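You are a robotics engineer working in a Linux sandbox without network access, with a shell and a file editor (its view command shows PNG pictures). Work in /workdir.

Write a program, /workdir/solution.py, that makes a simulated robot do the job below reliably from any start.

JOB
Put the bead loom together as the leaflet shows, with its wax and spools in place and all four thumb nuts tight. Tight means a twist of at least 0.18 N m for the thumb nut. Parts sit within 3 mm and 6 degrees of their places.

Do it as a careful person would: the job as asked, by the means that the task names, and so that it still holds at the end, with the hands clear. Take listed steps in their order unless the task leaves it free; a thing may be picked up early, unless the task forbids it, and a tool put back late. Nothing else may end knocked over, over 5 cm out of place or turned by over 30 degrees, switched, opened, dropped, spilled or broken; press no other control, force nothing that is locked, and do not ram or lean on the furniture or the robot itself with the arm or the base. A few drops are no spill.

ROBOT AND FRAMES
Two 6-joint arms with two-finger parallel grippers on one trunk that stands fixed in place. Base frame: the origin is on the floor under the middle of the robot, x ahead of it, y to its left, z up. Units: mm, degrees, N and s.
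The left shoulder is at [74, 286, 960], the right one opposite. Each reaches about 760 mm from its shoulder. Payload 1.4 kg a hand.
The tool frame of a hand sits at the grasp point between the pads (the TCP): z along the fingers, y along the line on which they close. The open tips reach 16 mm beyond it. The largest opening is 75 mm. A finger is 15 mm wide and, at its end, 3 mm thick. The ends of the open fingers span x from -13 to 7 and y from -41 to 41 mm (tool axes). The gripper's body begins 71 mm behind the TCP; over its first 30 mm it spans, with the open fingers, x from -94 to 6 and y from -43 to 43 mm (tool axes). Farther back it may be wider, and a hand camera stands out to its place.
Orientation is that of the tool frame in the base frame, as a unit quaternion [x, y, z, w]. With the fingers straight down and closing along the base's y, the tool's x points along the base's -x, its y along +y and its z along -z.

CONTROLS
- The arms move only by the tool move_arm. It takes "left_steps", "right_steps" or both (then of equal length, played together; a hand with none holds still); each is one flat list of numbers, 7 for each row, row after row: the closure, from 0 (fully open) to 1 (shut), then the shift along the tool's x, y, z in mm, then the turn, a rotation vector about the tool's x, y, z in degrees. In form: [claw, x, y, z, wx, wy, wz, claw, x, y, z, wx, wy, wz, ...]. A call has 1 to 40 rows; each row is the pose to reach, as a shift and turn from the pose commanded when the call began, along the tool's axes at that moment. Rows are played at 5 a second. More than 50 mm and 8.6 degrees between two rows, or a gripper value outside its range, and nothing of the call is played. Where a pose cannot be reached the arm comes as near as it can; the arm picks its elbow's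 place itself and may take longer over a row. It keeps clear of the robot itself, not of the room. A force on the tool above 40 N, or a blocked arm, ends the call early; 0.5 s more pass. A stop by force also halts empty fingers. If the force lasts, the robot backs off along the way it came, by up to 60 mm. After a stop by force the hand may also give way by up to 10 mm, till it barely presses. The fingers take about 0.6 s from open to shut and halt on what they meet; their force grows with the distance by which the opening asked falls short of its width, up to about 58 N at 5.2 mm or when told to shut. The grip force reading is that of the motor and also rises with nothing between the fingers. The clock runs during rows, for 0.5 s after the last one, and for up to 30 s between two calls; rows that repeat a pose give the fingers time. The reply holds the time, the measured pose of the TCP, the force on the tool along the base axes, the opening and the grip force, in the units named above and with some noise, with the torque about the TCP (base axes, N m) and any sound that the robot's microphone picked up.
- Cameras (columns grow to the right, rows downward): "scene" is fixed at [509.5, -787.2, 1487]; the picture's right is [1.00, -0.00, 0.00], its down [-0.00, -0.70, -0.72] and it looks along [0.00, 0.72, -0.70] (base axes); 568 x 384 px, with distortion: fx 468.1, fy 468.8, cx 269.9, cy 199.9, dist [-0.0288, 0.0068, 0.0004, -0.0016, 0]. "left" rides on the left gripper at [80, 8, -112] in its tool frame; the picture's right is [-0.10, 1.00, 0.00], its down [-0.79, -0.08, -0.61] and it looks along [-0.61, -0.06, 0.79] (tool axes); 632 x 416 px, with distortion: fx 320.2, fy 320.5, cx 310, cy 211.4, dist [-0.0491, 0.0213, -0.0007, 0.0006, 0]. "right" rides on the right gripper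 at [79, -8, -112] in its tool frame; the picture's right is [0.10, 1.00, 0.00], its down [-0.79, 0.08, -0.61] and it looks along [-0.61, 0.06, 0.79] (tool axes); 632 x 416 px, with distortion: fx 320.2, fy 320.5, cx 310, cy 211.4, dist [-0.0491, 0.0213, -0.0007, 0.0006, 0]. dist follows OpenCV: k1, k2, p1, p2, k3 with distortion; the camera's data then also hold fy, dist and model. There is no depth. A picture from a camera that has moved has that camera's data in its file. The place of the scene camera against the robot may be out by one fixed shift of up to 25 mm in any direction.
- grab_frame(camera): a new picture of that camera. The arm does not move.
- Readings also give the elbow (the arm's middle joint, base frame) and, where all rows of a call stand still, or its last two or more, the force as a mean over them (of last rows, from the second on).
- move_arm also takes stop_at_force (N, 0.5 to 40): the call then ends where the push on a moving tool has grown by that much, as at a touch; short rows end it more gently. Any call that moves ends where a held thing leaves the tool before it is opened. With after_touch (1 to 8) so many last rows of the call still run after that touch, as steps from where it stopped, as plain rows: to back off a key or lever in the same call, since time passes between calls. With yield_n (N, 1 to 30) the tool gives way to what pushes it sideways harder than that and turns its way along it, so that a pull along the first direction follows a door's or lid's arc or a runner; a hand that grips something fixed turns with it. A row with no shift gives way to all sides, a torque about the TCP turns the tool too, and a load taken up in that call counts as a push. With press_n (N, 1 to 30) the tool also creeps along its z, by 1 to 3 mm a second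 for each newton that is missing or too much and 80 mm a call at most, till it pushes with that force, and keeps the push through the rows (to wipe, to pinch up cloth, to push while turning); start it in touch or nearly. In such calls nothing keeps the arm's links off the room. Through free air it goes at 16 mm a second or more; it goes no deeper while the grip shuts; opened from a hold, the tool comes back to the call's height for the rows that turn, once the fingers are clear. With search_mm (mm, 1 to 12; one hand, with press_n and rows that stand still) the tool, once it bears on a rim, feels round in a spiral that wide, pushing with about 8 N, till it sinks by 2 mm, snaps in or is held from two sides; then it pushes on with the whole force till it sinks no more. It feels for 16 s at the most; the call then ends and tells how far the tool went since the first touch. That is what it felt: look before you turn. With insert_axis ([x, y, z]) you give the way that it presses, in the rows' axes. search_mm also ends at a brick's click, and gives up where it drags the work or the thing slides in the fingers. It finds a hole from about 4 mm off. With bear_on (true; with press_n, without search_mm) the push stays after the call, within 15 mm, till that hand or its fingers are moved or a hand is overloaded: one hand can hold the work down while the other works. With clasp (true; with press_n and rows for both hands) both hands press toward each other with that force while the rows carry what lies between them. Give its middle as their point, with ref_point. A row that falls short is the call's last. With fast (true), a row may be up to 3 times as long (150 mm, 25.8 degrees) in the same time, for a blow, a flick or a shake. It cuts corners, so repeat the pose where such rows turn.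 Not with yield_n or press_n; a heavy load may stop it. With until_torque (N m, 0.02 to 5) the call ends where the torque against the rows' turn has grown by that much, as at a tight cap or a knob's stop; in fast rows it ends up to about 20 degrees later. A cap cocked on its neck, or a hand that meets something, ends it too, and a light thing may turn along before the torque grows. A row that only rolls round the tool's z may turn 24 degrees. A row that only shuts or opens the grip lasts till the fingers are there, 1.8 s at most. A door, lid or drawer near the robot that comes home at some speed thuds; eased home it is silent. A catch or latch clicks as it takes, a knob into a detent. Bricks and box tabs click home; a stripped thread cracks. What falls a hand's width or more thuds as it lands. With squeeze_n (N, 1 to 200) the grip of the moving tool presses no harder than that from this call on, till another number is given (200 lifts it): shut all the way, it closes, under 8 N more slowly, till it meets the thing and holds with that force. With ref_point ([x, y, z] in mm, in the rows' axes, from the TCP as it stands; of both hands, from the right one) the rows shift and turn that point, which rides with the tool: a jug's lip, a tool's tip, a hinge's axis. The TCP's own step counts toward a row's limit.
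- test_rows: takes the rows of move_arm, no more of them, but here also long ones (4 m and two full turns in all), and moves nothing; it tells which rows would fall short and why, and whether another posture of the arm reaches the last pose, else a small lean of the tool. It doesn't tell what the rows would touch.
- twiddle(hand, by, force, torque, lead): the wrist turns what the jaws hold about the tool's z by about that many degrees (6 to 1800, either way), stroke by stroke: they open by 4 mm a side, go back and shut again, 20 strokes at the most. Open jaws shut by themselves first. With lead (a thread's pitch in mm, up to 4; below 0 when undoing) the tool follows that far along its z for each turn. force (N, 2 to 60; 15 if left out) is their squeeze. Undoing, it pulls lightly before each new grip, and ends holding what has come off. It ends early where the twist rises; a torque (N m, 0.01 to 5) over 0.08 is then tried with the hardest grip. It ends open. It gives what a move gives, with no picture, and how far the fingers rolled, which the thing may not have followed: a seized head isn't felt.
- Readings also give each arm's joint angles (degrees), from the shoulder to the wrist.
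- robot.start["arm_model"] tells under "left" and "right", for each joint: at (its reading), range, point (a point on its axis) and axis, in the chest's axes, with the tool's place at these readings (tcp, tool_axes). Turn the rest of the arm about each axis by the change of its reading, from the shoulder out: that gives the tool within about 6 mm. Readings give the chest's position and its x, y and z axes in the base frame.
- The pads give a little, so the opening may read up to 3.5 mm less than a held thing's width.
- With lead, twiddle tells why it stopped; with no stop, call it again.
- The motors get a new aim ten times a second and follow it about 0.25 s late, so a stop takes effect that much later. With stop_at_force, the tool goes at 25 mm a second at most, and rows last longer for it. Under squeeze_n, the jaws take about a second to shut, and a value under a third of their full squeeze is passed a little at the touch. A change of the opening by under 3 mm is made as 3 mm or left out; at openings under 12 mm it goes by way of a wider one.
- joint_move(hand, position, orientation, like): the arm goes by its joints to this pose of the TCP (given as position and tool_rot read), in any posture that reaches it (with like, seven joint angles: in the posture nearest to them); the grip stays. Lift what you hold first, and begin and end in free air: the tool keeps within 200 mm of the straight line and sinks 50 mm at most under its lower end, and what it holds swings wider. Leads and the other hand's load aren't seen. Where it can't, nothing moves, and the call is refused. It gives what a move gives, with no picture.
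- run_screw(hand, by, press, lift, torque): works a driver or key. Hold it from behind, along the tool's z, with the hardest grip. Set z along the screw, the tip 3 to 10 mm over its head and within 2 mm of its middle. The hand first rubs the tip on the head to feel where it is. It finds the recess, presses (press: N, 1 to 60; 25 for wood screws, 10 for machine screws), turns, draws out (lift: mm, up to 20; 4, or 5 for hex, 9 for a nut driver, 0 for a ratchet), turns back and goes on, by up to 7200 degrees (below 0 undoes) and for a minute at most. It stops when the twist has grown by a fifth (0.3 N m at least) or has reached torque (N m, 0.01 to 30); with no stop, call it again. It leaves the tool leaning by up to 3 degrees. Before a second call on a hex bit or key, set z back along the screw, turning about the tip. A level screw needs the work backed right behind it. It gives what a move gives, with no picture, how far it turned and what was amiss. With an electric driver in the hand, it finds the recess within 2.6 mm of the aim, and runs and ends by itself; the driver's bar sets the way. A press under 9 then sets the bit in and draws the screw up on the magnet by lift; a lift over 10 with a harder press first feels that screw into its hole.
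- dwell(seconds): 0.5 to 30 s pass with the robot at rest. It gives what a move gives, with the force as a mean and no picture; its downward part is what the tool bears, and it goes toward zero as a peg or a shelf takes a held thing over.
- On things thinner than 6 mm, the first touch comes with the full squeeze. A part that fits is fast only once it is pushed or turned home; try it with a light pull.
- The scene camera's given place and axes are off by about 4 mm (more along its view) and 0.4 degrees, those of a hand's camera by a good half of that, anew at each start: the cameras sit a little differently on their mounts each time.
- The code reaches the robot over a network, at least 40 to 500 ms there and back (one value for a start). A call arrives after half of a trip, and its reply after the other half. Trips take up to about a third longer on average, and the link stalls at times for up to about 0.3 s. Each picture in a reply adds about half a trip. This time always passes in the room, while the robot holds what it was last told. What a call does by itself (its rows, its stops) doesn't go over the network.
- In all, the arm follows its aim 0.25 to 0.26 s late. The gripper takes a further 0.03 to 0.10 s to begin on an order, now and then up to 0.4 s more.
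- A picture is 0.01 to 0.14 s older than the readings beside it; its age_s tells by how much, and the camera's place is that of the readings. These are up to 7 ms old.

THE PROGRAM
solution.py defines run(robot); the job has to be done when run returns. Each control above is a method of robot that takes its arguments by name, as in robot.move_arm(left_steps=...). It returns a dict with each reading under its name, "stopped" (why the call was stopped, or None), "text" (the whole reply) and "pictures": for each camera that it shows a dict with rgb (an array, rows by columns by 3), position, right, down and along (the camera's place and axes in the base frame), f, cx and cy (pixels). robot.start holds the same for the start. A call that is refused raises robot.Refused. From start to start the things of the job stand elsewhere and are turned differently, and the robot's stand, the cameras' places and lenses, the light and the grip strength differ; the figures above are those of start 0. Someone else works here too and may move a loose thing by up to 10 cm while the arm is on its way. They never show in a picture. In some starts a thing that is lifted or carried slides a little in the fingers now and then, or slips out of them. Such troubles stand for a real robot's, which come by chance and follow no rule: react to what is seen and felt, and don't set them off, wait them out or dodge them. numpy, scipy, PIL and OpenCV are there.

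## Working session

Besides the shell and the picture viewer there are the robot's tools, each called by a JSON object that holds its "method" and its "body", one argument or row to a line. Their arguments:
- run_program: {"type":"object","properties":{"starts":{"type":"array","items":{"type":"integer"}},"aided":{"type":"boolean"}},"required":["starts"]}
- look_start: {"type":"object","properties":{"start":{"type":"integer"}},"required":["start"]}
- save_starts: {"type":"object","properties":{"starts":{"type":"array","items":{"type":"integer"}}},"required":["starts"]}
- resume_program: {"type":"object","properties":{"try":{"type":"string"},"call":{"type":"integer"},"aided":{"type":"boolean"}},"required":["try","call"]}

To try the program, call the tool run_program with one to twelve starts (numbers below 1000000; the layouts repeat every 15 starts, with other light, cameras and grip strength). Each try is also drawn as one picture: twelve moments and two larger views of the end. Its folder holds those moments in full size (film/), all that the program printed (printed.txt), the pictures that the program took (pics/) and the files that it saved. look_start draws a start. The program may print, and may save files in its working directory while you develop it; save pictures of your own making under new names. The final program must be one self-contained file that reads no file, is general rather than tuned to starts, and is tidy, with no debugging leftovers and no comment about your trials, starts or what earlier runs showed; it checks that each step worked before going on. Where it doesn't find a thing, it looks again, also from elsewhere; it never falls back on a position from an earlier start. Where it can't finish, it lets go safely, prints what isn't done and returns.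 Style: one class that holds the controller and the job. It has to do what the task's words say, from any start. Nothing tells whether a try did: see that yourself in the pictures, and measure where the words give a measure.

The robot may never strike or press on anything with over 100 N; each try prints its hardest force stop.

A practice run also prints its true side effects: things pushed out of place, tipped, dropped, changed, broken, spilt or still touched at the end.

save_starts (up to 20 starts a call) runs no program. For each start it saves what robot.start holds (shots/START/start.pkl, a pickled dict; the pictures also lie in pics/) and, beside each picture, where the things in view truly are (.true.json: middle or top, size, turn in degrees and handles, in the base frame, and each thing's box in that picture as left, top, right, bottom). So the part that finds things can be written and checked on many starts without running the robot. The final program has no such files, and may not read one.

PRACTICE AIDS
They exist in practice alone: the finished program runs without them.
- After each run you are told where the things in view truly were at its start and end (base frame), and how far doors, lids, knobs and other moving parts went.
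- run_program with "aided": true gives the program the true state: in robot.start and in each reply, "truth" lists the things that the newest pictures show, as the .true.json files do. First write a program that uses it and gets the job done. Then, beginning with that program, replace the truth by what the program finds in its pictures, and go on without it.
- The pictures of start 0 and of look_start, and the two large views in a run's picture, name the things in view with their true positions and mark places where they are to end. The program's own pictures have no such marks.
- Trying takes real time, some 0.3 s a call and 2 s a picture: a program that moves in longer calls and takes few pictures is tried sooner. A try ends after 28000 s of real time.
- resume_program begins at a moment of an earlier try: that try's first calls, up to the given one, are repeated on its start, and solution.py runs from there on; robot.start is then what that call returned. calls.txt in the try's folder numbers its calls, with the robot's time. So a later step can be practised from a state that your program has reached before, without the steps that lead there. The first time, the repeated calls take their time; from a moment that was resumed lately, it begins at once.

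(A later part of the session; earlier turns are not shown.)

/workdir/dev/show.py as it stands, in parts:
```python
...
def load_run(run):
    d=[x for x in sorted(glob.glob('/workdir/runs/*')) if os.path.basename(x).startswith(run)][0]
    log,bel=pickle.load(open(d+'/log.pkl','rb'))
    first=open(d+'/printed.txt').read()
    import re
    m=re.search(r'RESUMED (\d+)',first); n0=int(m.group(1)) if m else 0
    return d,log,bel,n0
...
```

View /workdir/start0/pics/000_scene.png

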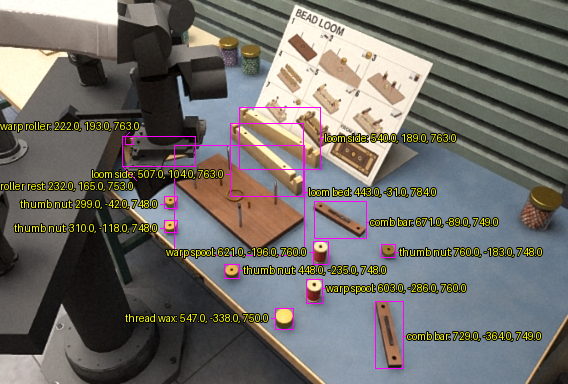

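```bash
cd /workdir && cut -c1-230 runs/018_start5/printed.txt | head -150
```

```text
RESUMED 376
[376 0s] CHECKPOINT nut
[376 0s] TAKE nut right cost 1.1 lean 0 grip [-3.  0. 22.] askew  at [ 318. -128.  740.] -> seat [-80. -50.] true ([316.0, -134.0, 748.0], 73.0, 0)
[382 652s]   reached bed69 res76 sid61 com80 rol50 nut67 nut70 err [1.  0.5 1. ]
[385 656s]     load 0.72/107* 0.74/107 0.73/109  in hand [-0.4  0.1 -1.   0.1  0.7  0. ] rel [ 115.1 -102.2  -39.8] a1.0 bed 0.68 ([315.0, -135.0, 790.0], 73.0, 0)
[385 656s]   taken, width 26.0 ([315.0, -135.0, 790.0], 73.0, 0)
[387 659s]     load 0.69/107* 0.69/107 0.68/108  in hand [-0.5  0.1 -0.9 -0.1  0.9  0. ] rel [-3.4 -1.3 35.8] a1.1 bed 0.69 ([438.0, -42.0, 867.0], 91.0, 1)
[389 662s]     load 0.69/108* 0.69/108 0.69/108  in hand [-0.7  0.1 -0.8 -0.1  1.2  0. ] rel [-0.  -0.6 16.8] a0.3 bed None ([438.0, -45.0, 848.0], 91.0, 1)
[390 665s]       down shake 0.0 [-0.7  0.3 12.5] a0.3 F [0.3, 0.0, 0.1] ([440.0, -44.0, 844.0], 91.0, 1)
[391 666s]       down shake 0.0 [ 0.  -0.   6.7] a0.3 F [0.3, 0.0, -0.1] ([439.0, -45.0, 838.0], 91.0, 1)
[392 667s]       down shake 0.0 [0.6 0.9 3.7] a0.3 F [-0.3, 1.3, 1.2] ([440.0, -45.0, 835.0], 91.0, 1)
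[393 668s]       down shake 0.0 [-0.1  0.3  3.7] a0.3 F [0.6, 0.3, 3.3] ([440.0, -45.0, 835.0], 91.0, 1)
[394 670s]       down shake 0.8833333333333334 [-0.3 -1.  -1. ] a0.3 F [1.4, 1.7, 1.4] ([438.0, -44.0, 830.0], 91.0, 0)
[395 670s]     load 0.75/108* 0.76/109 0.76/107  in hand [-1.   0.  -0.6 -0.2  1.7  0. ] rel [-0.5 -0.6 -0.1] a0.7 bed None ([438.0, -44.0, 830.0], 91.0, 0)
[398 674s]   released bed77 res81 sid74 sid59 com65 rol58 spo60 nut72 nut69 ([438.0, -44.0, 830.0], 92.0, 0) bed [([470.0, -133.0, 784.0], -103.0, 0)]
[398 674s] CHECKPOINT nut
[398 674s] TIGHTEN ([438.0, -44.0, 830.0], 92.0, 0)
[408 690s]     stroke right rows 20 free True T [-0.09, 0.03, 0.01] F [11.1, 5.5, 0.2] w 25.8 z 822.0 ([439.0, -44.0, 830.0], -149.0, 0) [([470.0, -133.0, 784.0], -103.0, 0)]
[417 704s]     stroke right rows 20 free True T [-0.07, -0.02, 0.08] F [4.8, 1.8, 1.3] w 25.5 z 821.6 ([439.0, -44.0, 829.0], -30.0, 0) [([470.0, -133.0, 784.0], -103.0, 0)]
[426 719s]     stroke right rows 20 free True T [-0.1, 0.08, 0.13] F [6.6, 3.2, 1.3] w 25.5 z 820.9 ([439.0, -44.0, 828.0], 87.0, 0) [([470.0, -133.0, 784.0], -103.0, 0)]
[435 734s]     stroke right rows 20 free True T [-0.29, 0.17, 0.09] F [11.0, 5.9, 0.9] w 25.5 z 820.3 ([439.0, -44.0, 828.0], -155.0, 0) [([470.0, -133.0, 784.0], -103.0, 0)]
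[444 749s]     stroke right rows 20 free True T [-0.22, -0.12, 0.1] F [6.9, 4.7, 1.1] w 25.2 z 819.7 ([439.0, -44.0, 827.0], -35.0, 0) [([470.0, -133.0, 784.0], -103.0, 0)]
[453 765s]     stroke right rows 20 free True T [-0.09, -0.2, 0.12] F [1.4, 0.4, 0.8] w 25.2 z 819.1 ([439.0, -44.0, 826.0], 85.0, 0) [([470.0, -133.0, 784.0], -103.0, 0)]
[462 780s]     stroke right rows 20 free True T [-0.19, 0.29, 0.13] F [8.4, 5.4, 1.5] w 25.5 z 818.4 ([439.0, -44.0, 826.0], -156.0, 0) [([470.0, -133.0, 784.0], -103.0, 0)]
[471 795s]     stroke right rows 20 free True T [-0.23, -0.04, 0.15] F [10.7, 7.5, 0.5] w 25.2 z 817.7 ([439.0, -44.0, 825.0], -36.0, 0) [([470.0, -133.0, 784.0], -103.0, 0)]
[480 810s]     stroke right rows 20 free True T [-0.12, -0.19, 0.22] F [5.7, 2.4, 0.2] w 25.2 z 817.0 ([439.0, -44.0, 824.0], 84.0, 0) [([470.0, -133.0, 784.0], -103.0, 0)]
      [112] move_arm stopped in row 3 (right hand): the torque grew by the amount asked; the commanded pose is now the measured one ['stopped in row 3 (right hand): the torque grew by the amount asked; the commanded pose is now th
[488 820s]     stroke right rows 20 free False T [0.07, -0.03, -0.19] F [4.3, 5.2, 1.1] w 25.2 z 816.3 ([439.0, -43.0, 824.0], 72.0, 0) [([470.0, -133.0, 784.0], -103.0, 0)]
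[491 826s]       settled in 2 F [-1.6, -1.6, 2.5]
      [121] move_arm stopped in row 3 (right hand): the torque grew by the amount asked; the commanded pose is now the measured one ['stopped in row 3 (right hand): the torque grew by the amount asked; the commanded pose is now th
[497 832s]     stroke right rows 30 free False T [0.16, -0.09, -0.13] F [4.7, 6.2, 1.2] w 25.2 z 816.3 ([439.0, -43.0, 824.0], 71.0, 0) [([470.0, -132.0, 784.0], -103.0, 0)]
[500 837s]   tightened True ([439.0, -43.0, 824.0], 71.0, 0) bed [([470.0, -132.0, 784.0], -103.0, 0)]
[500 837s] CHECKPOINT nut
[500 837s] TAKE nut right cost 1.1 lean 0 grip [-3.  0. 22.] askew  at [ 331. -419.  740.] -> seat [80. 50.] true ([328.0, -423.0, 748.0], 82.0, 0)
[506 848s]   reached nut74 nut70 nut68 err [0.3 1.2 0.1]
[509 851s]     load 0.75/106* 0.77/103 0.77/104  in hand [-0.   0.1  0.3  0.1  1.   0. ] rel [ 236.7 -126.8  -40. ] a0.9 bed None ([327.0, -423.0, 792.0], 82.0, 0)
[509 851s]   taken, width 25.5 ([327.0, -423.0, 792.0], 82.0, 0)
[511 855s]     load 0.70/105* 0.71/104 0.71/104  in hand [-0.2  0.1  0.5  0.3  1.  -0. ] rel [ 2.5  2.8 38.6] a0.1 bed 0.68 ([504.0, -222.0, 868.0], 147.0, 1)
[513 858s]     load 0.64/105* 0.66/105 0.63/106  in hand [-0.3  0.1  0.7  0.4  1.  -0. ] rel [ 0.8 -0.6 15.2] a0.4 bed 0.69 ([501.0, -220.0, 845.0], 147.0, 1)
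[514 861s]       down shake 0.0 [-0.5  0.5  9.9] a0.3 F [0.8, -0.3, 0.9] ([502.0, -219.0, 840.0], 147.0, 1)
[515 862s]       down shake 0.0 [-0.5  1.1  6.4] a0.5 F [0.4, -1.2, 1.3] ([503.0, -219.0, 837.0], 147.0, 1)
[516 863s]       down shake 0.0 [-1.4  1.1  6.6] a0.5 F [9.7, 1.1, 3.1] ([503.0, -219.0, 837.0], 147.0, 1)
[517 865s]       down shake 0.8833333333333334 [-0.2  1.   5.8] a0.9 F [1.3, 0.1, 2.0] ([503.0, -219.0, 837.0], 147.0, 1)
[518 865s]     load 0.69/104* 0.70/104 0.69/105  in hand [-0.4  0.1  0.9  0.5  1.  -0. ] rel [-0.6  1.   6.9] a0.8 bed 0.71 ([503.0, -219.0, 837.0], 147.0, 1)
[519 868s]       down shake 0.9666666666666667 [0.1 0.6 6.8] a1.1 F [0.0, 0.4, 2.9] ([502.0, -219.0, 837.0], 148.0, 1)
[520 871s]       down shake 1.05 [-0.3  0.5  6.6] a0.9 F [-1.0, 0.7, 4.0] ([502.0, -219.0, 837.0], 148.0, 1)
[521 871s]     load 0.68/104* 0.68/105 0.66/104  in hand [-0.6  0.1  1.1  0.5  1.2 -0. ] rel [-0.3  0.7  7.1] a0.9 bed 0.71 ([502.0, -219.0, 837.0], 148.0, 1)
[522 874s]       down shake 1.1333333333333333 [0.3 0.4 7. ] a1.3 F [-3.5, -0.7, 1.9] ([502.0, -219.0, 837.0], 148.0, 1)
[523 876s]       down shake 1.2166666666666668 [0.6 0.7 7.1] a1.1 F [2.4, 0.6, 2.7] ([502.0, -219.0, 837.0], 147.0, 1)
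[524 876s]     load 0.69/105* 0.69/106 0.67/105  in hand [-0.7  0.1  1.2  0.6  1.3 -0. ] rel [0.1 0.8 7.4] a1.2 bed 0.71 ([502.0, -219.0, 837.0], 147.0, 1)
[525 879s]       down shake 1.3 [-0.3 -0.1  7. ] a1.0 F [-3.8, -0.5, 2.7] ([502.0, -219.0, 837.0], 147.0, 1)
[526 882s]       down shake 1.3833333333333333 [ 0.  -0.1  6.8] a1.6 F [-1.5, 0.1, 5.5] ([502.0, -219.0, 837.0], 148.0, 2)
[527 882s]     load 0.66/105* 0.65/107 0.65/107  in hand [-0.8  0.1  1.3  0.6  1.4 -0. ] rel [0.1 0.7 7.4] a1.6 bed 0.70 ([502.0, -219.0, 837.0], 148.0, 2)
[528 885s]       down shake 1.4666666666666668 [0.4 0.6 7.4] a1.3 F [-1.9, 0.0, 3.2] ([502.0, -219.0, 837.0], 148.0, 2)
[529 887s]       down shake 1.55 [0.3 0.6 7.1] a1.6 F [-0.1, 0.3, 4.5] ([502.0, -219.0, 837.0], 148.0, 2)
[530 887s]     load 0.65/105* 0.64/106 0.64/107  in hand [-0.9  0.2  1.5  0.7  1.5 -0. ] rel [0.5 0.6 7.6] a1.6 bed 0.70 ([502.0, -219.0, 837.0], 148.0, 2)
[530 887s]   LOWER FAILED
[532 890s]     load 0.69/105* 0.70/105 0.69/105  in hand [-0.9  0.2  1.4  0.7  1.7 -0. ] rel [ 0.5  0.9 22.8] a1.5 bed 0.67 ([502.0, -219.0, 851.0], 148.0, 1)
[534 893s]     load 0.66/105* 0.66/105 0.67/105  in hand [-0.9  0.2  1.3  0.7  1.8 -0. ] rel [-1.6  0.7 16.2] a0.2 bed 0.68 ([503.0, -217.0, 845.0], 148.0, 1)
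[535 895s]       down shake 0.0 [ 0.8 -1.1  9.9] a0.2 F [1.9, -0.2, 0.5] ([500.0, -218.0, 840.0], 147.0, 1)
[536 896s]       down shake 0.0 [ 0.9 -1.1  6.8] a0.1 F [0.7, 0.0, 1.8] ([500.0, -218.0, 837.0], 147.0, 1)
[537 897s]       down shake 0.0 [ 0.9 -1.1  6.4] a0.1 F [-3.2, -0.4, 2.0] ([500.0, -218.0, 837.0], 147.0, 1)
[538 900s]       down shake 0.8833333333333334 [ 1.  -0.5  6.3] a0.4 F [1.8, 0.9, 3.4] ([501.0, -218.0, 837.0], 147.0, 1)
        align 0.49 -> 0.63 [ 1.7 -0.1  0.7  0.1 -0.1 -0. ] 628
[539 900s]     load 0.71/106* 0.70/107 0.69/107  in hand [-1.   0.2  1.4  0.8  1.8 -0. ] rel [-0.4 -1.   7.5] a0.5 bed 0.70 ([501.0, -218.0, 837.0], 147.0, 1)
[540 903s]       down shake 0.9666666666666667 [-0.  -1.1  7.3] a0.3 F [-0.1, 0.1, 4.2] ([501.0, -218.0, 837.0], 147.0, 1)
[541 905s]       down shake 1.05 [0.2 1.3 7.4] a0.6 F [-0.2, 0.3, 3.0] ([503.0, -219.0, 837.0], 147.0, 1)
[542 905s]     load 0.68/107* 0.68/107 0.68/107  in hand [-1.   0.2  1.5  0.8  1.7 -0. ] rel [-0.2  1.5  7.8] a0.5 bed 0.71 ([503.0, -219.0, 837.0], 147.0, 1)
[543 909s]       down shake 1.1333333333333333 [0.2 1.1 7.7] a0.2 F [1.9, 0.6, 4.1] ([503.0, -219.0, 837.0], 147.0, 1)
[544 911s]       down shake 1.2166666666666668 [0.3 0.9 7.7] a0.5 F [-3.2, -1.3, 2.4] ([503.0, -219.0, 837.0], 147.0, 2)
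[545 911s]     load 0.65/107* 0.65/107 0.66/107  in hand [-1.   0.2  1.7  0.9  1.6 -0. ] rel [0.5 1.6 7.8] a0.5 bed 0.70 ([503.0, -219.0, 837.0], 147.0, 2)
[546 914s]       down shake 1.3 [0.4 1.4 7.7] a0.5 F [-0.7, -0.3, 3.2] ([503.0, -219.0, 837.0], 147.0, 1)
[547 917s]       down shake 1.3833333333333333 [-0.1  0.9  7.7] a0.8 F [-0.3, 0.5, 3.2] ([503.0, -219.0, 837.0], 147.0, 2)
[548 917s]     load 0.66/107* 0.68/107 0.65/107  in hand [-1.1  0.2  1.7  0.9  1.7 -0. ] rel [0.8 1.5 8. ] a0.8 bed 0.70 ([503.0, -219.0, 837.0], 147.0, 2)
[549 920s]       down shake 1.4666666666666668 [0.4 1.  7.8] a0.8 F [3.4, 0.7, 4.0] ([503.0, -219.0, 837.0], 147.0, 1)
[550 922s]       down shake 1.55 [-0.3  0.6  7.6] a1.2 F [-0.8, -0.8, 3.4] ([503.0, -219.0, 837.0], 147.0, 2)
[551 922s]     load 0.65/107* 0.65/107 0.67/104  in hand [-1.1  0.2  1.7  1.   1.8 -0. ] rel [-1.9  1.3  7.2] a1.4 bed 0.72 ([503.0, -219.0, 837.0], 147.0, 2)
[551 922s]   LOWER FAILED
[553 925s]     load 0.69/107* 0.71/105 0.71/105  in hand [-1.1  0.2  1.6  1.   1.9 -0. ] rel [ 0.4  0.3 21.8] a1.2 bed 0.69 ([502.0, -219.0, 850.0], 147.0, 1)
[555 929s]     load 0.67/107* 0.67/107 0.67/107  in hand [-1.1  0.2  1.6  1.   2.  -0. ] rel [-0.2  0.5 15.6] a0.2 bed 0.68 ([502.0, -218.0, 844.0], 147.0, 2)
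[556 931s]       down shake 0.0 [ 0.2 -1.1  9.4] a0.1 F [1.3, 0.6, 0.7] ([501.0, -219.0, 838.0], 147.0, 2)
[557 932s]       down shake 0.0 [-0.2  0.6  7.2] a0.3 F [-3.6, -0.6, 2.5] ([502.0, -219.0, 837.0], 147.0, 2)
[558 933s]       down shake 0.0 [-0.6  0.5  7.3] a0.4 F [0.8, -0.8, 4.1] ([502.0, -219.0, 837.0], 147.0, 2)
[559 935s]       down shake 0.8833333333333334 [0.6 0.9 7.2] a0.7 F [1.2, 1.1, 2.9] ([503.0, -219.0, 837.0], 147.0, 2)
[560 935s]     load 0.66/107* 0.67/107 0.67/106  in hand [-1.1  0.3  1.7  1.   1.9 -0. ] rel [0.1 1.2 8. ] a0.7 bed 0.70 ([503.0, -219.0, 837.0], 147.0, 2)
[561 938s]       down shake 0.9666666666666667 [0.5 0.8 7.6] a0.7 F [0.1, 0.4, 1.9] ([503.0, -219.0, 837.0], 147.0, 2)
[562 941s]       down shake 1.05 [0.5 0.7 7.6] a0.8 F [1.8, 0.7, 3.1] ([502.0, -219.0, 837.0], 147.0, 2)
[563 941s]     load 0.64/107* 0.64/107 0.65/107  in hand [-1.2  0.3  1.8  1.1  1.8 -0. ] rel [0.5 1.2 8.1] a0.7 bed 0.71 ([502.0, -219.0, 837.0], 147.0, 2)
[564 944s]       down shake 1.1333333333333333 [0.3 0.5 7.8] a1.1 F [0.2, 0.3, 4.0] ([502.0, -219.0, 837.0], 147.0, 2)
[565 946s]       down shake 1.2166666666666668 [0.5 0.1 7.9] a1.2 F [2.9, 0.9, 3.4] ([502.0, -219.0, 837.0], 147.0, 2)
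[566 946s]     load 0.65/107* 0.64/107 0.65/107  in hand [-1.2  0.3  1.9  1.1  1.7 -0. ] rel [0.9 0.8 8.2] a1.1 bed 0.69 ([502.0, -219.0, 837.0], 147.0, 2)
[567 950s]       down shake 1.3 [ 1.8 -0.8  2.2] a1.2 F [-4.2, -1.6, 0.5] ([501.0, -221.0, 830.0], 147.0, 0)
[568 951s]       down shake 0.0 [ 2.1 -0.2  2. ] a1.1 F [3.0, 0.8, 1.3] ([501.0, -221.0, 830.0], 147.0, 0)
[569 953s]       down shake 0.8833333333333334 [ 1.6 -0.5  1.6] a1.5 F [-1.5, -1.2, 1.0] ([501.0, -221.0, 830.0], 147.0, 0)
[570 953s]     load 0.62/107* 0.63/107 0.65/106  in hand [-1.3  0.3  1.8  1.2  1.8 -0. ] rel [0.5 0.4 0.9] a1.7 bed 0.71 ([501.0, -221.0, 830.0], 147.0, 0)
[573 957s]   released bed70 sid61 sid55 com63 com68 rol66 spo61 spo68 wax62 nut64 nut63 ([501.0, -221.0, 830.0], 147.0, 0) bed [([470.0, -132.0, 784.0], -103.0, 0)]
[573 957s] CHECKPOINT nut
[573 957s] TIGHTEN ([501.0, -221.0, 830.0], 147.0, 0)
[582 973s]     stroke right rows 20 free True T [-0.15, -0.07, 0.08] F [-3.0, -1.5, 1.3] w 25.2 z 822.9 ([501.0, -221.0, 830.0], -92.0, 0) [([470.0, -132.0, 784.0], -103.0, 0)]
[590 987s]     stroke right rows 20 free True T [-0.15, 0.05, -0.02] F [2.4, 0.6, 1.0] w 25.2 z 822.3 ([501.0, -221.0, 829.0], 29.0, 0) [([470.0, -132.0, 784.0], -103.0, 0)]
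[599 1002s]     stroke right rows 20 free True T [0.04, 0.19, 0.02] F [11.5, 0.2, -1.0] w 25.2 z 821.5 ([501.0, -222.0, 828.0], 149.0, 0) [([470.0, -132.0, 784.0], -103.0, 0)]
[608 1018s]     stroke right rows 20 free True T [-0.12, 0.01, 0.07] F [0.1, -1.5, 0.6] w 25.2 z 820.8 ([501.0, -222.0, 828.0], -91.0, 0) [([470.0, -132.0, 784.0], -103.0, 0)]
[617 1032s]     stroke right rows 20 free True T [-0.2, -0.14, 0.15] F [-0.2, 0.0, 0.3] w 25.2 z 820.1 ([501.0, -221.0, 827.0], 29.0, 0) [([470.0, -132.0, 784.0], -103.0, 0)]
[625 1046s]     stroke right rows 20 free True T [-0.09, 0.15, 0.14] F [4.5, -1.2, 4.5] w 25.2 z 819.5 ([501.0, -221.0, 826.0], 150.0, 0) [([470.0, -132.0, 784.0], -103.0, 0)]
[634 1061s]     stroke right rows 20 free True T [-0.1, -0.37, 0.09] F [-0.4, -0.8, -0.1] w 25.2 z 818.9 ([501.0, -222.0, 826.0], -90.0, 0) [([470.0, -132.0, 784.0], -103.0, 0)]
[643 1077s]     stroke right rows 20 free True T [-0.06, -0.29, 0.08] F [-5.2, -1.2, -0.1] w 25.2 z 818.4 ([501.0, -221.0, 825.0], 30.0, 0) [([470.0, -132.0, 784.0], -103.0, 0)]
[652 1092s]     stroke right rows 20 free True T [0.09, 0.46, 0.2] F [11.4, 0.0, -0.9] w 25.2 z 817.8 ([501.0, -222.0, 824.0], 150.0, 0) [([470.0, -132.0, 784.0], -103.0, 0)]
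      [284] move_arm stopped in row 3 (right hand): the torque grew by the amount asked; the commanded pose is now the measured one ['stopped in row 3 (right hand): the torque grew by the amount asked; the commanded pose is now th
[660 1102s]     stroke right rows 20 free False T [0.15, 0.26, -0.08] F [1.5, 0.4, 1.6] w 25.2 z 817.2 ([501.0, -222.0, 824.0], 129.0, 0) [([470.0, -132.0, 784.0], -103.0, 0)]
      [292] move_arm stopped in row 2 (right hand): the torque grew by the amount asked; the commanded pose is now the measured one ['stopped in row 2 (right hand): the torque grew by the amount asked; the commanded pose is now th
[668 1112s]     stroke right rows 30 free False T [0.16, -0.05, -0.05] F [1.7, 1.1, 0.5] w 25.8 z 817.3 ([501.0, -221.0, 824.0], 129.0, 0) [([470.0, -132.0, 784.0], -103.0, 0)]
[671 1117s]   tightened True ([501.0, -221.0, 824.0], 129.0, 0) bed [([470.0, -132.0, 784.0], -103.0, 0)]
[671 1117s] CHECKPOINT nut
[671 1117s] TAKE nut right cost 1.0 lean 0 grip [-3.  0. 22.] askew  at [ 311. -306.  740.] -> seat [ 80. -50.] true ([308.0, -311.0, 748.0], -92.0, 0)
[677 1128s]   reached bed78 sid71 spo67 nut70 err [-1.2  0.1 -0.6]
[680 1132s]     load 0.73/109* 0.71/109 0.73/108  in hand [ 1.   0.1  0.8 -0.   0.5 -0. ] rel [129.9 -71.  -39.5] a1.3 bed 0.81 ([306.0, -311.0, 791.0], -92.0, 0)
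[680 1132s]   taken, width 26.0 ([306.0, -311.0, 791.0], -92.0, 0)
[682 1137s]     load 0.73/107* 0.71/107 0.71/107  in hand [ 0.9  0.1  1.  -0.1  0.6 -0. ] rel [ 2.2  3.4 32.9] a0.3 bed 0.67 ([407.0, -203.0, 864.0], 10.0, 1)
[684 1141s]     load 0.69/108* 0.71/107 0.70/109  in hand [ 0.7  0.   1.2 -0.2  0.7 -0. ] rel [-0.6 -1.5 14.8] a0.3 bed 0.66 ([403.0, -199.0, 846.0], 10.0, 0)
[685 1143s]       down shake 0.0 [-0.8  1.   8.6] a0.2 F [-0.2, 0.0, 1.2] ([405.0, -198.0, 840.0], 10.0, 1)
[686 1144s]       down shake 0.0 [-0.3 -0.1  3.3] a0.2 F [0.2, -0.5, 1.1] ([404.0, -199.0, 835.0], 10.0, 1)
[687 1145s]       down shake 0.0 [ 0.1 -0.4 -1.3] a0.0 F [-0.5, 0.2, 1.6] ([404.0, -199.0, 830.0], 9.0, 0)
[690 1148s]   released bed74 res80 sid61 sid73 com73 com58 rol64 rol67 spo62 spo64 wax62 nut70 nut73 ([404.0, -199.0, 830.0], 9.0, 0) bed [([470.0, -132.0, 784.0], -103.0, 0)]
[690 1148s] CHECKPOINT nut
[690 1148s] TIGHTEN ([404.0, -199.0, 830.0], 9.0, 0)
[699 1164s]     stroke right rows 20 free True T [-0.08, -0.15, 0.1] F [1.2, -0.7, -0.3] w 25.5 z 822.7 ([404.0, -199.0, 830.0], 127.0, 0) [([470.0, -132.0, 784.0], -103.0, 0)]
[708 1178s]     stroke right rows 20 free True T [-0.08, -0.25, 0.11] F [-6.2, -1.2, 0.4] w 25.5 z 821.9 ([404.0, -199.0, 829.0], -115.0, 0) [([470.0, -132.0, 784.0], -103.0, 0)]
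[717 1194s]     stroke right rows 20 free True T [-0.17, 0.29, 0.11] F [8.8, 1.5, -0.4] w 25.2 z 821.2 ([404.0, -199.0, 828.0], 4.0, 0) [([470.0, -132.0, 784.0], -103.0, 0)]
[726 1208s]     stroke right rows 20 free True T [-0.19, -0.17, 0.12] F [0.1, -0.3, 1.5] w 25.2 z 820.5 ([404.0, -199.0, 828.0], 124.0, 0) [([470.0, -132.0, 784.0], -103.0, 0)]
[734 1222s]     stroke right rows 20 free True T [-0.19, 0.04, 0.14] F [-1.9, -1.2, 2.2] w 25.2 z 819.9 ([404.0, -199.0, 827.0], -117.0, 0) [([470.0, -132.0, 784.0], -103.0, 0)]
[743 1237s]     stroke right rows 20 free True T [-0.23, -0.01, -0.05] F [8.1, 2.2, -0.2] w 25.2 z 819.2 ([404.0, -199.0, 826.0], 4.0, 0) [([470.0, -132.0, 784.0], -103.0, 0)]
[752 1252s]     stroke right rows 20 free True T [-0.11, -0.26, 0.17] F [-0.4, -0.8, 1.2] w 25.2 z 818.5 ([404.0, -199.0, 826.0], 124.0, 0) [([470.0, -132.0, 784.0], -103.0, 0)]
[761 1266s]     stroke right rows 20 free True T [-0.16, -0.22, 0.08] F [1.6, 0.9, 4.1] w 25.2 z 817.9 ([404.0, -199.0, 825.0], -116.0, 0) [([470.0, -132.0, 784.0], -103.0, 0)]
[769 1281s]     stroke right rows 20 free True T [0.13, 0.01, 0.29] F [-2.4, -1.3, 1.3] w 25.2 z 817.2 ([404.0, -199.0, 824.0], 4.0, 0) [([470.0, -132.0, 784.0], -103.0, 0)]
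      [401] move_arm stopped in row 3 (right hand): the torque grew by the amount asked; the commanded pose is now the measured one ['stopped in row 3 (right hand): the torque grew by the amount asked; the commanded pose is now th
[777 1291s]     stroke right rows 20 free False T [0.1, 0.18, -0.12] F [2.2, 1.5, 1.4] w 25.2 z 816.5 ([404.0, -199.0, 824.0], -13.0, 0) [([470.0, -132.0, 784.0], -103.0, 0)]
      [409] move_arm stopped in row 3 (right hand): the torque grew by the amount asked; the commanded pose is now the measured one ['stopped in row 3 (right hand): the torque grew by the amount asked; the commanded pose is now th
[785 1301s]     stroke right rows 30 free False T [0.12, 0.01, -0.11] F [2.1, 1.8, 1.0] w 25.0 z 816.5 ([404.0, -199.0, 824.0], -13.0, 0) [([470.0, -132.0, 784.0], -103.0, 0)]
[788 1306s]   tightened True ([404.0, -199.0, 824.0], -13.0, 0) bed [([470.0, -132.0, 784.0], -103.0, 0)]
[788 1306s] CHECKPOINT nut
[788 1306s] TAKE nut right cost 1.5 lean 20 grip [-6.  0. 23.] askew  at [301. -33. 740.] -> seat [-80.  50.] true ([299.0, -40.0, 748.0], 18.0, 0)
        align 0.49 -> 0.63 [-1.8  0.7  1.2 -0.  -0.1 -0. ] 315
[794 1316s]   reached bed61 res78 sid55 com67 rol44 nut72 err [0.2 0.4 0.3]
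[797 1320s]     load 0.72/101* 0.71/101 0.73/99  in hand [-0.1  0.1  1.3  0.5  0.1 -0. ] rel [  29.8 -241.   -41.3] a0.8 bed 0.65 ([296.0, -43.0, 789.0], 17.0, 1)
[797 1320s]   taken, width 26.0 ([296.0, -43.0, 789.0], 17.0, 1)
        align 0.48 -> 0.67 [ 0.9 -1.   0.4  0.2 -0.1 -0.1] 461
[799 1324s]     load 0.71/101* 0.72/101 0.73/101  in hand [-0.3  0.1  1.4  0.6  0.2 -0. ] rel [-1.6 -2.5 33.3] a0.1 bed 0.51 ([534.0, -64.0, 864.0], -37.0, 0)
[801 1328s]     load 0.64/101* 0.65/101 0.66/101  in hand [-0.6  0.1  1.6  0.6  0.2 -0. ] rel [ 2.4 -1.4 13.4] a0.5 bed 0.65 ([534.0, -68.0, 844.0], -37.0, 1)
[803 1331s]     load 0.68/102* 0.69/101 0.69/101  in hand [-0.7  0.1  1.7  0.6  0.3 -0. ] rel [ 1.2 -0.9 14.7] a0.4 bed 0.55 ([535.0, -66.0, 845.0], -37.0, 0)
[804 1333s]       down shake 0.0 [ 0.1  2.3 12.3] a0.2 F [4.4, 2.7, 2.8] ([538.0, -66.0, 843.0], -37.0, 0)
```

```bash
cd /workdir && cut -c1-230 runs/017_start5/printed.txt | tail -50; cat dev/n0.py
```

```text
0.05   [ 0.0  6.2 -6.2] [-1.2  0.3  3.4] [-0.5 -1.6  4.1]
0.05   [ 0.0  6.2 -6.2] [-1.2  0.2  3.5] [-0.5 -1.7  4.2]
0.05   [ 0.0  6.3 -6.3] [-1.2  0.2  3.5] [-0.5 -1.7  4.2]
0.05   [ 0.0  6.3 -6.3] [-1.2  0.1  3.6] [-0.5 -1.8  4.3]
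0.05   [ 0.0  6.4 -6.4] [-1.2  0.1  3.6] [-0.5 -1.8  4.3]
0.15   [ 0.0  6.5 -6.5] [-1.2 -0.1  3.8] [-0.5 -2.0  4.5]
0.15   [ 0.0  6.7 -6.7] [-1.4  0.8  2.7] [-0.5 -2.1  4.6]
0.15   [ 0.0  6.8 -6.8] [-1.4  0.4  1.9] [-0.7 -1.1  3.9]
0.15   [ 0.0  7.0 -7.0] [-1.4  0.3  2.0] [-0.8 -1.6  2.0]
0.15   [ 0.0  7.2 -7.2] [-1.3  0.1  0.7] [-0.8 -1.7  2.2]
0.15   [ 0.0  7.3 -7.3] [-1.3  0.4  0.9] [-0.8 -1.8  2.3]
0.15   [ 0.0  7.5 -7.5] [-1.3  0.1  1.0] [-0.8 -2.0  2.5]
0.15   [ 0.0  7.6 -7.6] [-0.5 -0.2  0.8] [-0.4 -1.7  2.5]
0.3    [ 0.0  7.9 -7.9] [-0.5 -0.1  1.2] [-0.4 -1.6  2.6]
0.3    [ 0.0  8.2 -8.2] [-0.6  0.8  1.6] [ 0.2 -2.0  2.7]
0.3    [ 0.0  8.5 -8.5] [-0.4  0.5  1.4] [ 0.2 -2.3  3.0]
0.3    [ 0.0  8.8 -8.8] [ 0.0 -0.1  1.8] [ 0.1 -1.6  3.2]
0.3    [ 0.0  9.1 -9.1] [ 0.0 -0.4  2.1] [ 0.3 -0.7  3.8]
0.3    [ 0.0  9.4 -9.4] [ 0.5  0.5  2.0] [ 0.4 -0.9  3.0]
0.3    [ 0.0  9.7 -9.7] [-0.2 -0.0  1.2] [ 0.4 -1.3  3.8]
0.3    [  0.0  10.0 -10.0] [-0.2  0.2  1.3] [ 0.3 -0.5  3.3]
0.6    [  0.0  10.6 -10.6] [ 0.1 -0.2  1.9] [ 0.3 -1.1  3.8]
0.6    [  0.0  11.2 -11.2] [ 0.1 -0.8  2.5] [ 0.5 -1.2  4.3]
0.6    [  0.0  11.8 -11.8] [ 0.1 -1.5  2.1] [ 0.9 -2.0  4.9]
0.6    [  0.0  12.4 -12.4] [-1.0 -0.4  1.3] [ 0.7 -2.0  5.1]
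0.6    [  0.0  13.0 -13.0] [-1.2 -1.1  1.6] [ 0.5 -1.9  5.0]
0.6    [  0.0  13.6 -13.6] [-1.1 -0.1  1.2] [ 0.7 -1.4  4.0]
0.6    [  0.0  14.2 -14.2] [-1.1 -0.7  1.9] [ 0.8 -0.6  4.6]
0.6    [  0.0  14.8 -14.8] [-1.3 -0.3  2.3] [ 0.3 -0.3  3.9]
1.5    [  0.0  16.3 -16.3] [-0.5 -0.3  3.2] [-0.2 -0.7  3.7]
1.5    [  0.0  17.8 -17.8] [-0.7 -1.8  3.8] [-0.5 -0.9  3.0]
1.5    [  0.0  19.3 -19.3] [ 0.4 -0.7  3.0] [ 0.0 -0.5  4.0]
1.5    [  0.0  20.8 -20.8] [ 1.1 -0.6  2.5] [-0.2 -0.5  4.1]
1.5    [  0.0  22.3 -22.3] [ 1.6 -0.5  3.4] [-0.1 -1.1  3.4]
1.5    [  0.0  23.8 -23.8] [ 0.6  0.1  2.7] [ 0.1  0.1  3.5]
1.5    [  0.0  25.3 -25.3] [ 1.0 -0.2  2.7] [ 0.6  0.3  3.3]
1.5    [  0.0  26.8 -26.8] [ 1.1  0.4  3.5] [-0.1 -0.4  3.0]
fine   [  0.0  28.3 -28.3] [ 1.3  0.1  2.4] [ 0.0 -0.5  2.7]
fine   [  0.0  29.8 -29.8] [-1.3 -0.2  0.5] [ 0.1 -1.0  2.4]
fine   [  0.0  31.3 -31.3] [-0.2  0.7  1.7] [ 0.8 -0.6  3.1]
fine   [  0.0  32.8 -32.8] [-0.9  0.9  2.5] [-0.7 -1.0  1.9]
fine   [  0.0  34.3 -34.3] [-0.6  0.4  2.2] [ 0.6 -0.8  3.1]
fine   [  0.0  35.8 -35.8] [-0.2 -0.1  1.1] [-0.1 -0.8  2.6]
taper  [  0.0  38.8 -38.8] [ 0.2 -0.0  2.5] [ 0.8 -0.6  2.8]
taper  [  0.0  41.8 -41.8] [-0.1 -0.9  2.3] [ 1.0 -0.9  2.8]
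taper  [  0.0  44.8 -44.8] [ 0.0 -0.0  2.6] [ 0.0 -0.3  3.4]
taper  [  0.0  47.8 -47.8] [ 0.2  0.4  1.7] [ 0.2 -1.6  2.2]
taper  [  0.0  50.8 -50.8] [-0.4 -0.8  2.7] [-0.6 -1.5  0.9]
taper  [  0.0  53.8 -53.8] [ 0.2 -0.4  2.3] [-0.1 -1.5  2.4]
real time 32 cpu 1
from lib import *
# turning range about each stud for several leans
for s in range(15):
    st=start_of(s); w=new_world(st); T=layout(s)
    bed=[true_pose(t) for t in T if t['name']=='loom bed'][0]
    out=[]
    for seat in seats('nut'):
        o=[]
        for h in HANDS:
            r=[]
            for lean in (0,10,20):
                ang=np.arange(0,360,4.)
                tools=bed@seat@turn(Z,ang)@shift([0,0,24])@pointing(0,lean)
                ok=joints_for(w.arms[h],reading_for(w,h,tools,1))[1]>4
                ok&=tools[:,0,3]>0
                best=cur=0
                for v in np.r_[ok,ok]:
                    cur=cur+1 if v else 0; best=max(best,cur)
                r.append(min(best,90)*4)
            o.append(r)
        out.append(f'{(bed@seat)[:2,3].round()} L{o[0]} R{o[1]}')
    print(s,bed[:2,3],heading(bed).round()); print('   '+'\n   '.join(out))
print(w.arms['right'].limits, w.arms['right'].wrist)
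```

```bash
cd /workdir && ls runs/015_start5 | head -30; sed -n 1,12p runs/015_start5/calls.txt | cut -c1-250; tail -3 runs/015_start5/printed.txt; cat > dev/tm.py <<'EOF'
from show import *
d,log,bel,n0=load_run(sys.argv[1])
import collections
T=collections.defaultdict(lambda:[0,0,0,0]); last=log[0][2].get('clock',0)
for name,k,r in log[1:]:
    c=r.get('clock',last); dt=c-last; last=c
    if name=='move_arm':
        rows=np.array(k.get('left_steps') or k.get('right_steps')).reshape(-1,7); n=len(rows)
        span=np.linalg.norm(rows[:,1:4],axis=1).max()
        key='grip' if 'squeeze_n' in k else 'stroke' if 'until_torque' in k else 'back' if k.get('fast') else 'travel' if span>90 else 'n<=2' if n<=2 else 'short' if n<8 else 'shake'
    else: key=name+k.get('camera','')[:0]; n=0
    T[key][0]+=1; T[key][1]+=dt; T[key][2]+=n*.2+.5*(n>0)
for k,v in T.items(): print(f'{k:12s} calls {v[0]:4d} clock {v[1]:6.0f} rows-time {v[2]:6.0f}')
EOF
cd dev && python3 tm.py 015 && python3 tm.py 018; tail -1 ../runs/018_start5/printed.txt
```

```text
calls.txt
ck_138.pkl
ck_16.pkl
ck_164.pkl
ck_169.pkl
ck_195.pkl
ck_222.pkl
ck_249.pkl
ck_282.pkl
ck_311.pkl
ck_335.pkl
ck_376.pkl
ck_408.pkl
ck_441.pkl
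ck_482.pkl
ck_520.pkl
ck_553.pkl
ck_592.pkl
ck_638.pkl
ck_676.pkl
ck_720.pkl
ck_759.pkl
ck_791.pkl
ck_825.pkl
ck_84.pkl
film
film.png
log.pkl
pics
printed.txt
1 6.6 s move_arm
2 8.5 s move_arm
3 8.7 s grab_frame
4 11.6 s move_arm
5 11.7 s grab_frame
6 14.5 s move_arm
7 14.7 s grab_frame
8 16.9 s move_arm
9 20.0 s move_arm
10 20.1 s grab_frame
11 23.1 s move_arm
12 23.3 s grab_frame
[858 1500s]   released bed51 res77 sid59 com72 rol47 nut63 ([328.0, -79.0, 748.0], -169.0, 0) bed [([470.0, -133.0, 784.0], -103.0, 0)]
Not done: 4 x nut not in place; 4 x nut not tight.
real time 2736 cpu 207
travel       calls   58 clock    230 rows-time    170
short        calls  122 clock    233 rows-time    166
grab_frame   calls  260 clock      0 rows-time      0
n<=2         calls   99 clock    157 rows-time     88
shake        calls  297 clock    841 rows-time    670
grip         calls   23 clock     45 rows-time     21
travel       calls    9 clock     38 rows-time     31
grab_frame   calls   98 clock      0 rows-time      0
shake        calls   52 clock    149 rows-time    114
short        calls   28 clock     56 rows-time     36
n<=2         calls  174 clock    213 rows-time    135
grip         calls   54 clock     73 rows-time     49
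stroke       calls   77 clock    227 rows-time    208
back         calls   73 clock    155 rows-time    141
real time 2068 cpu 66
```

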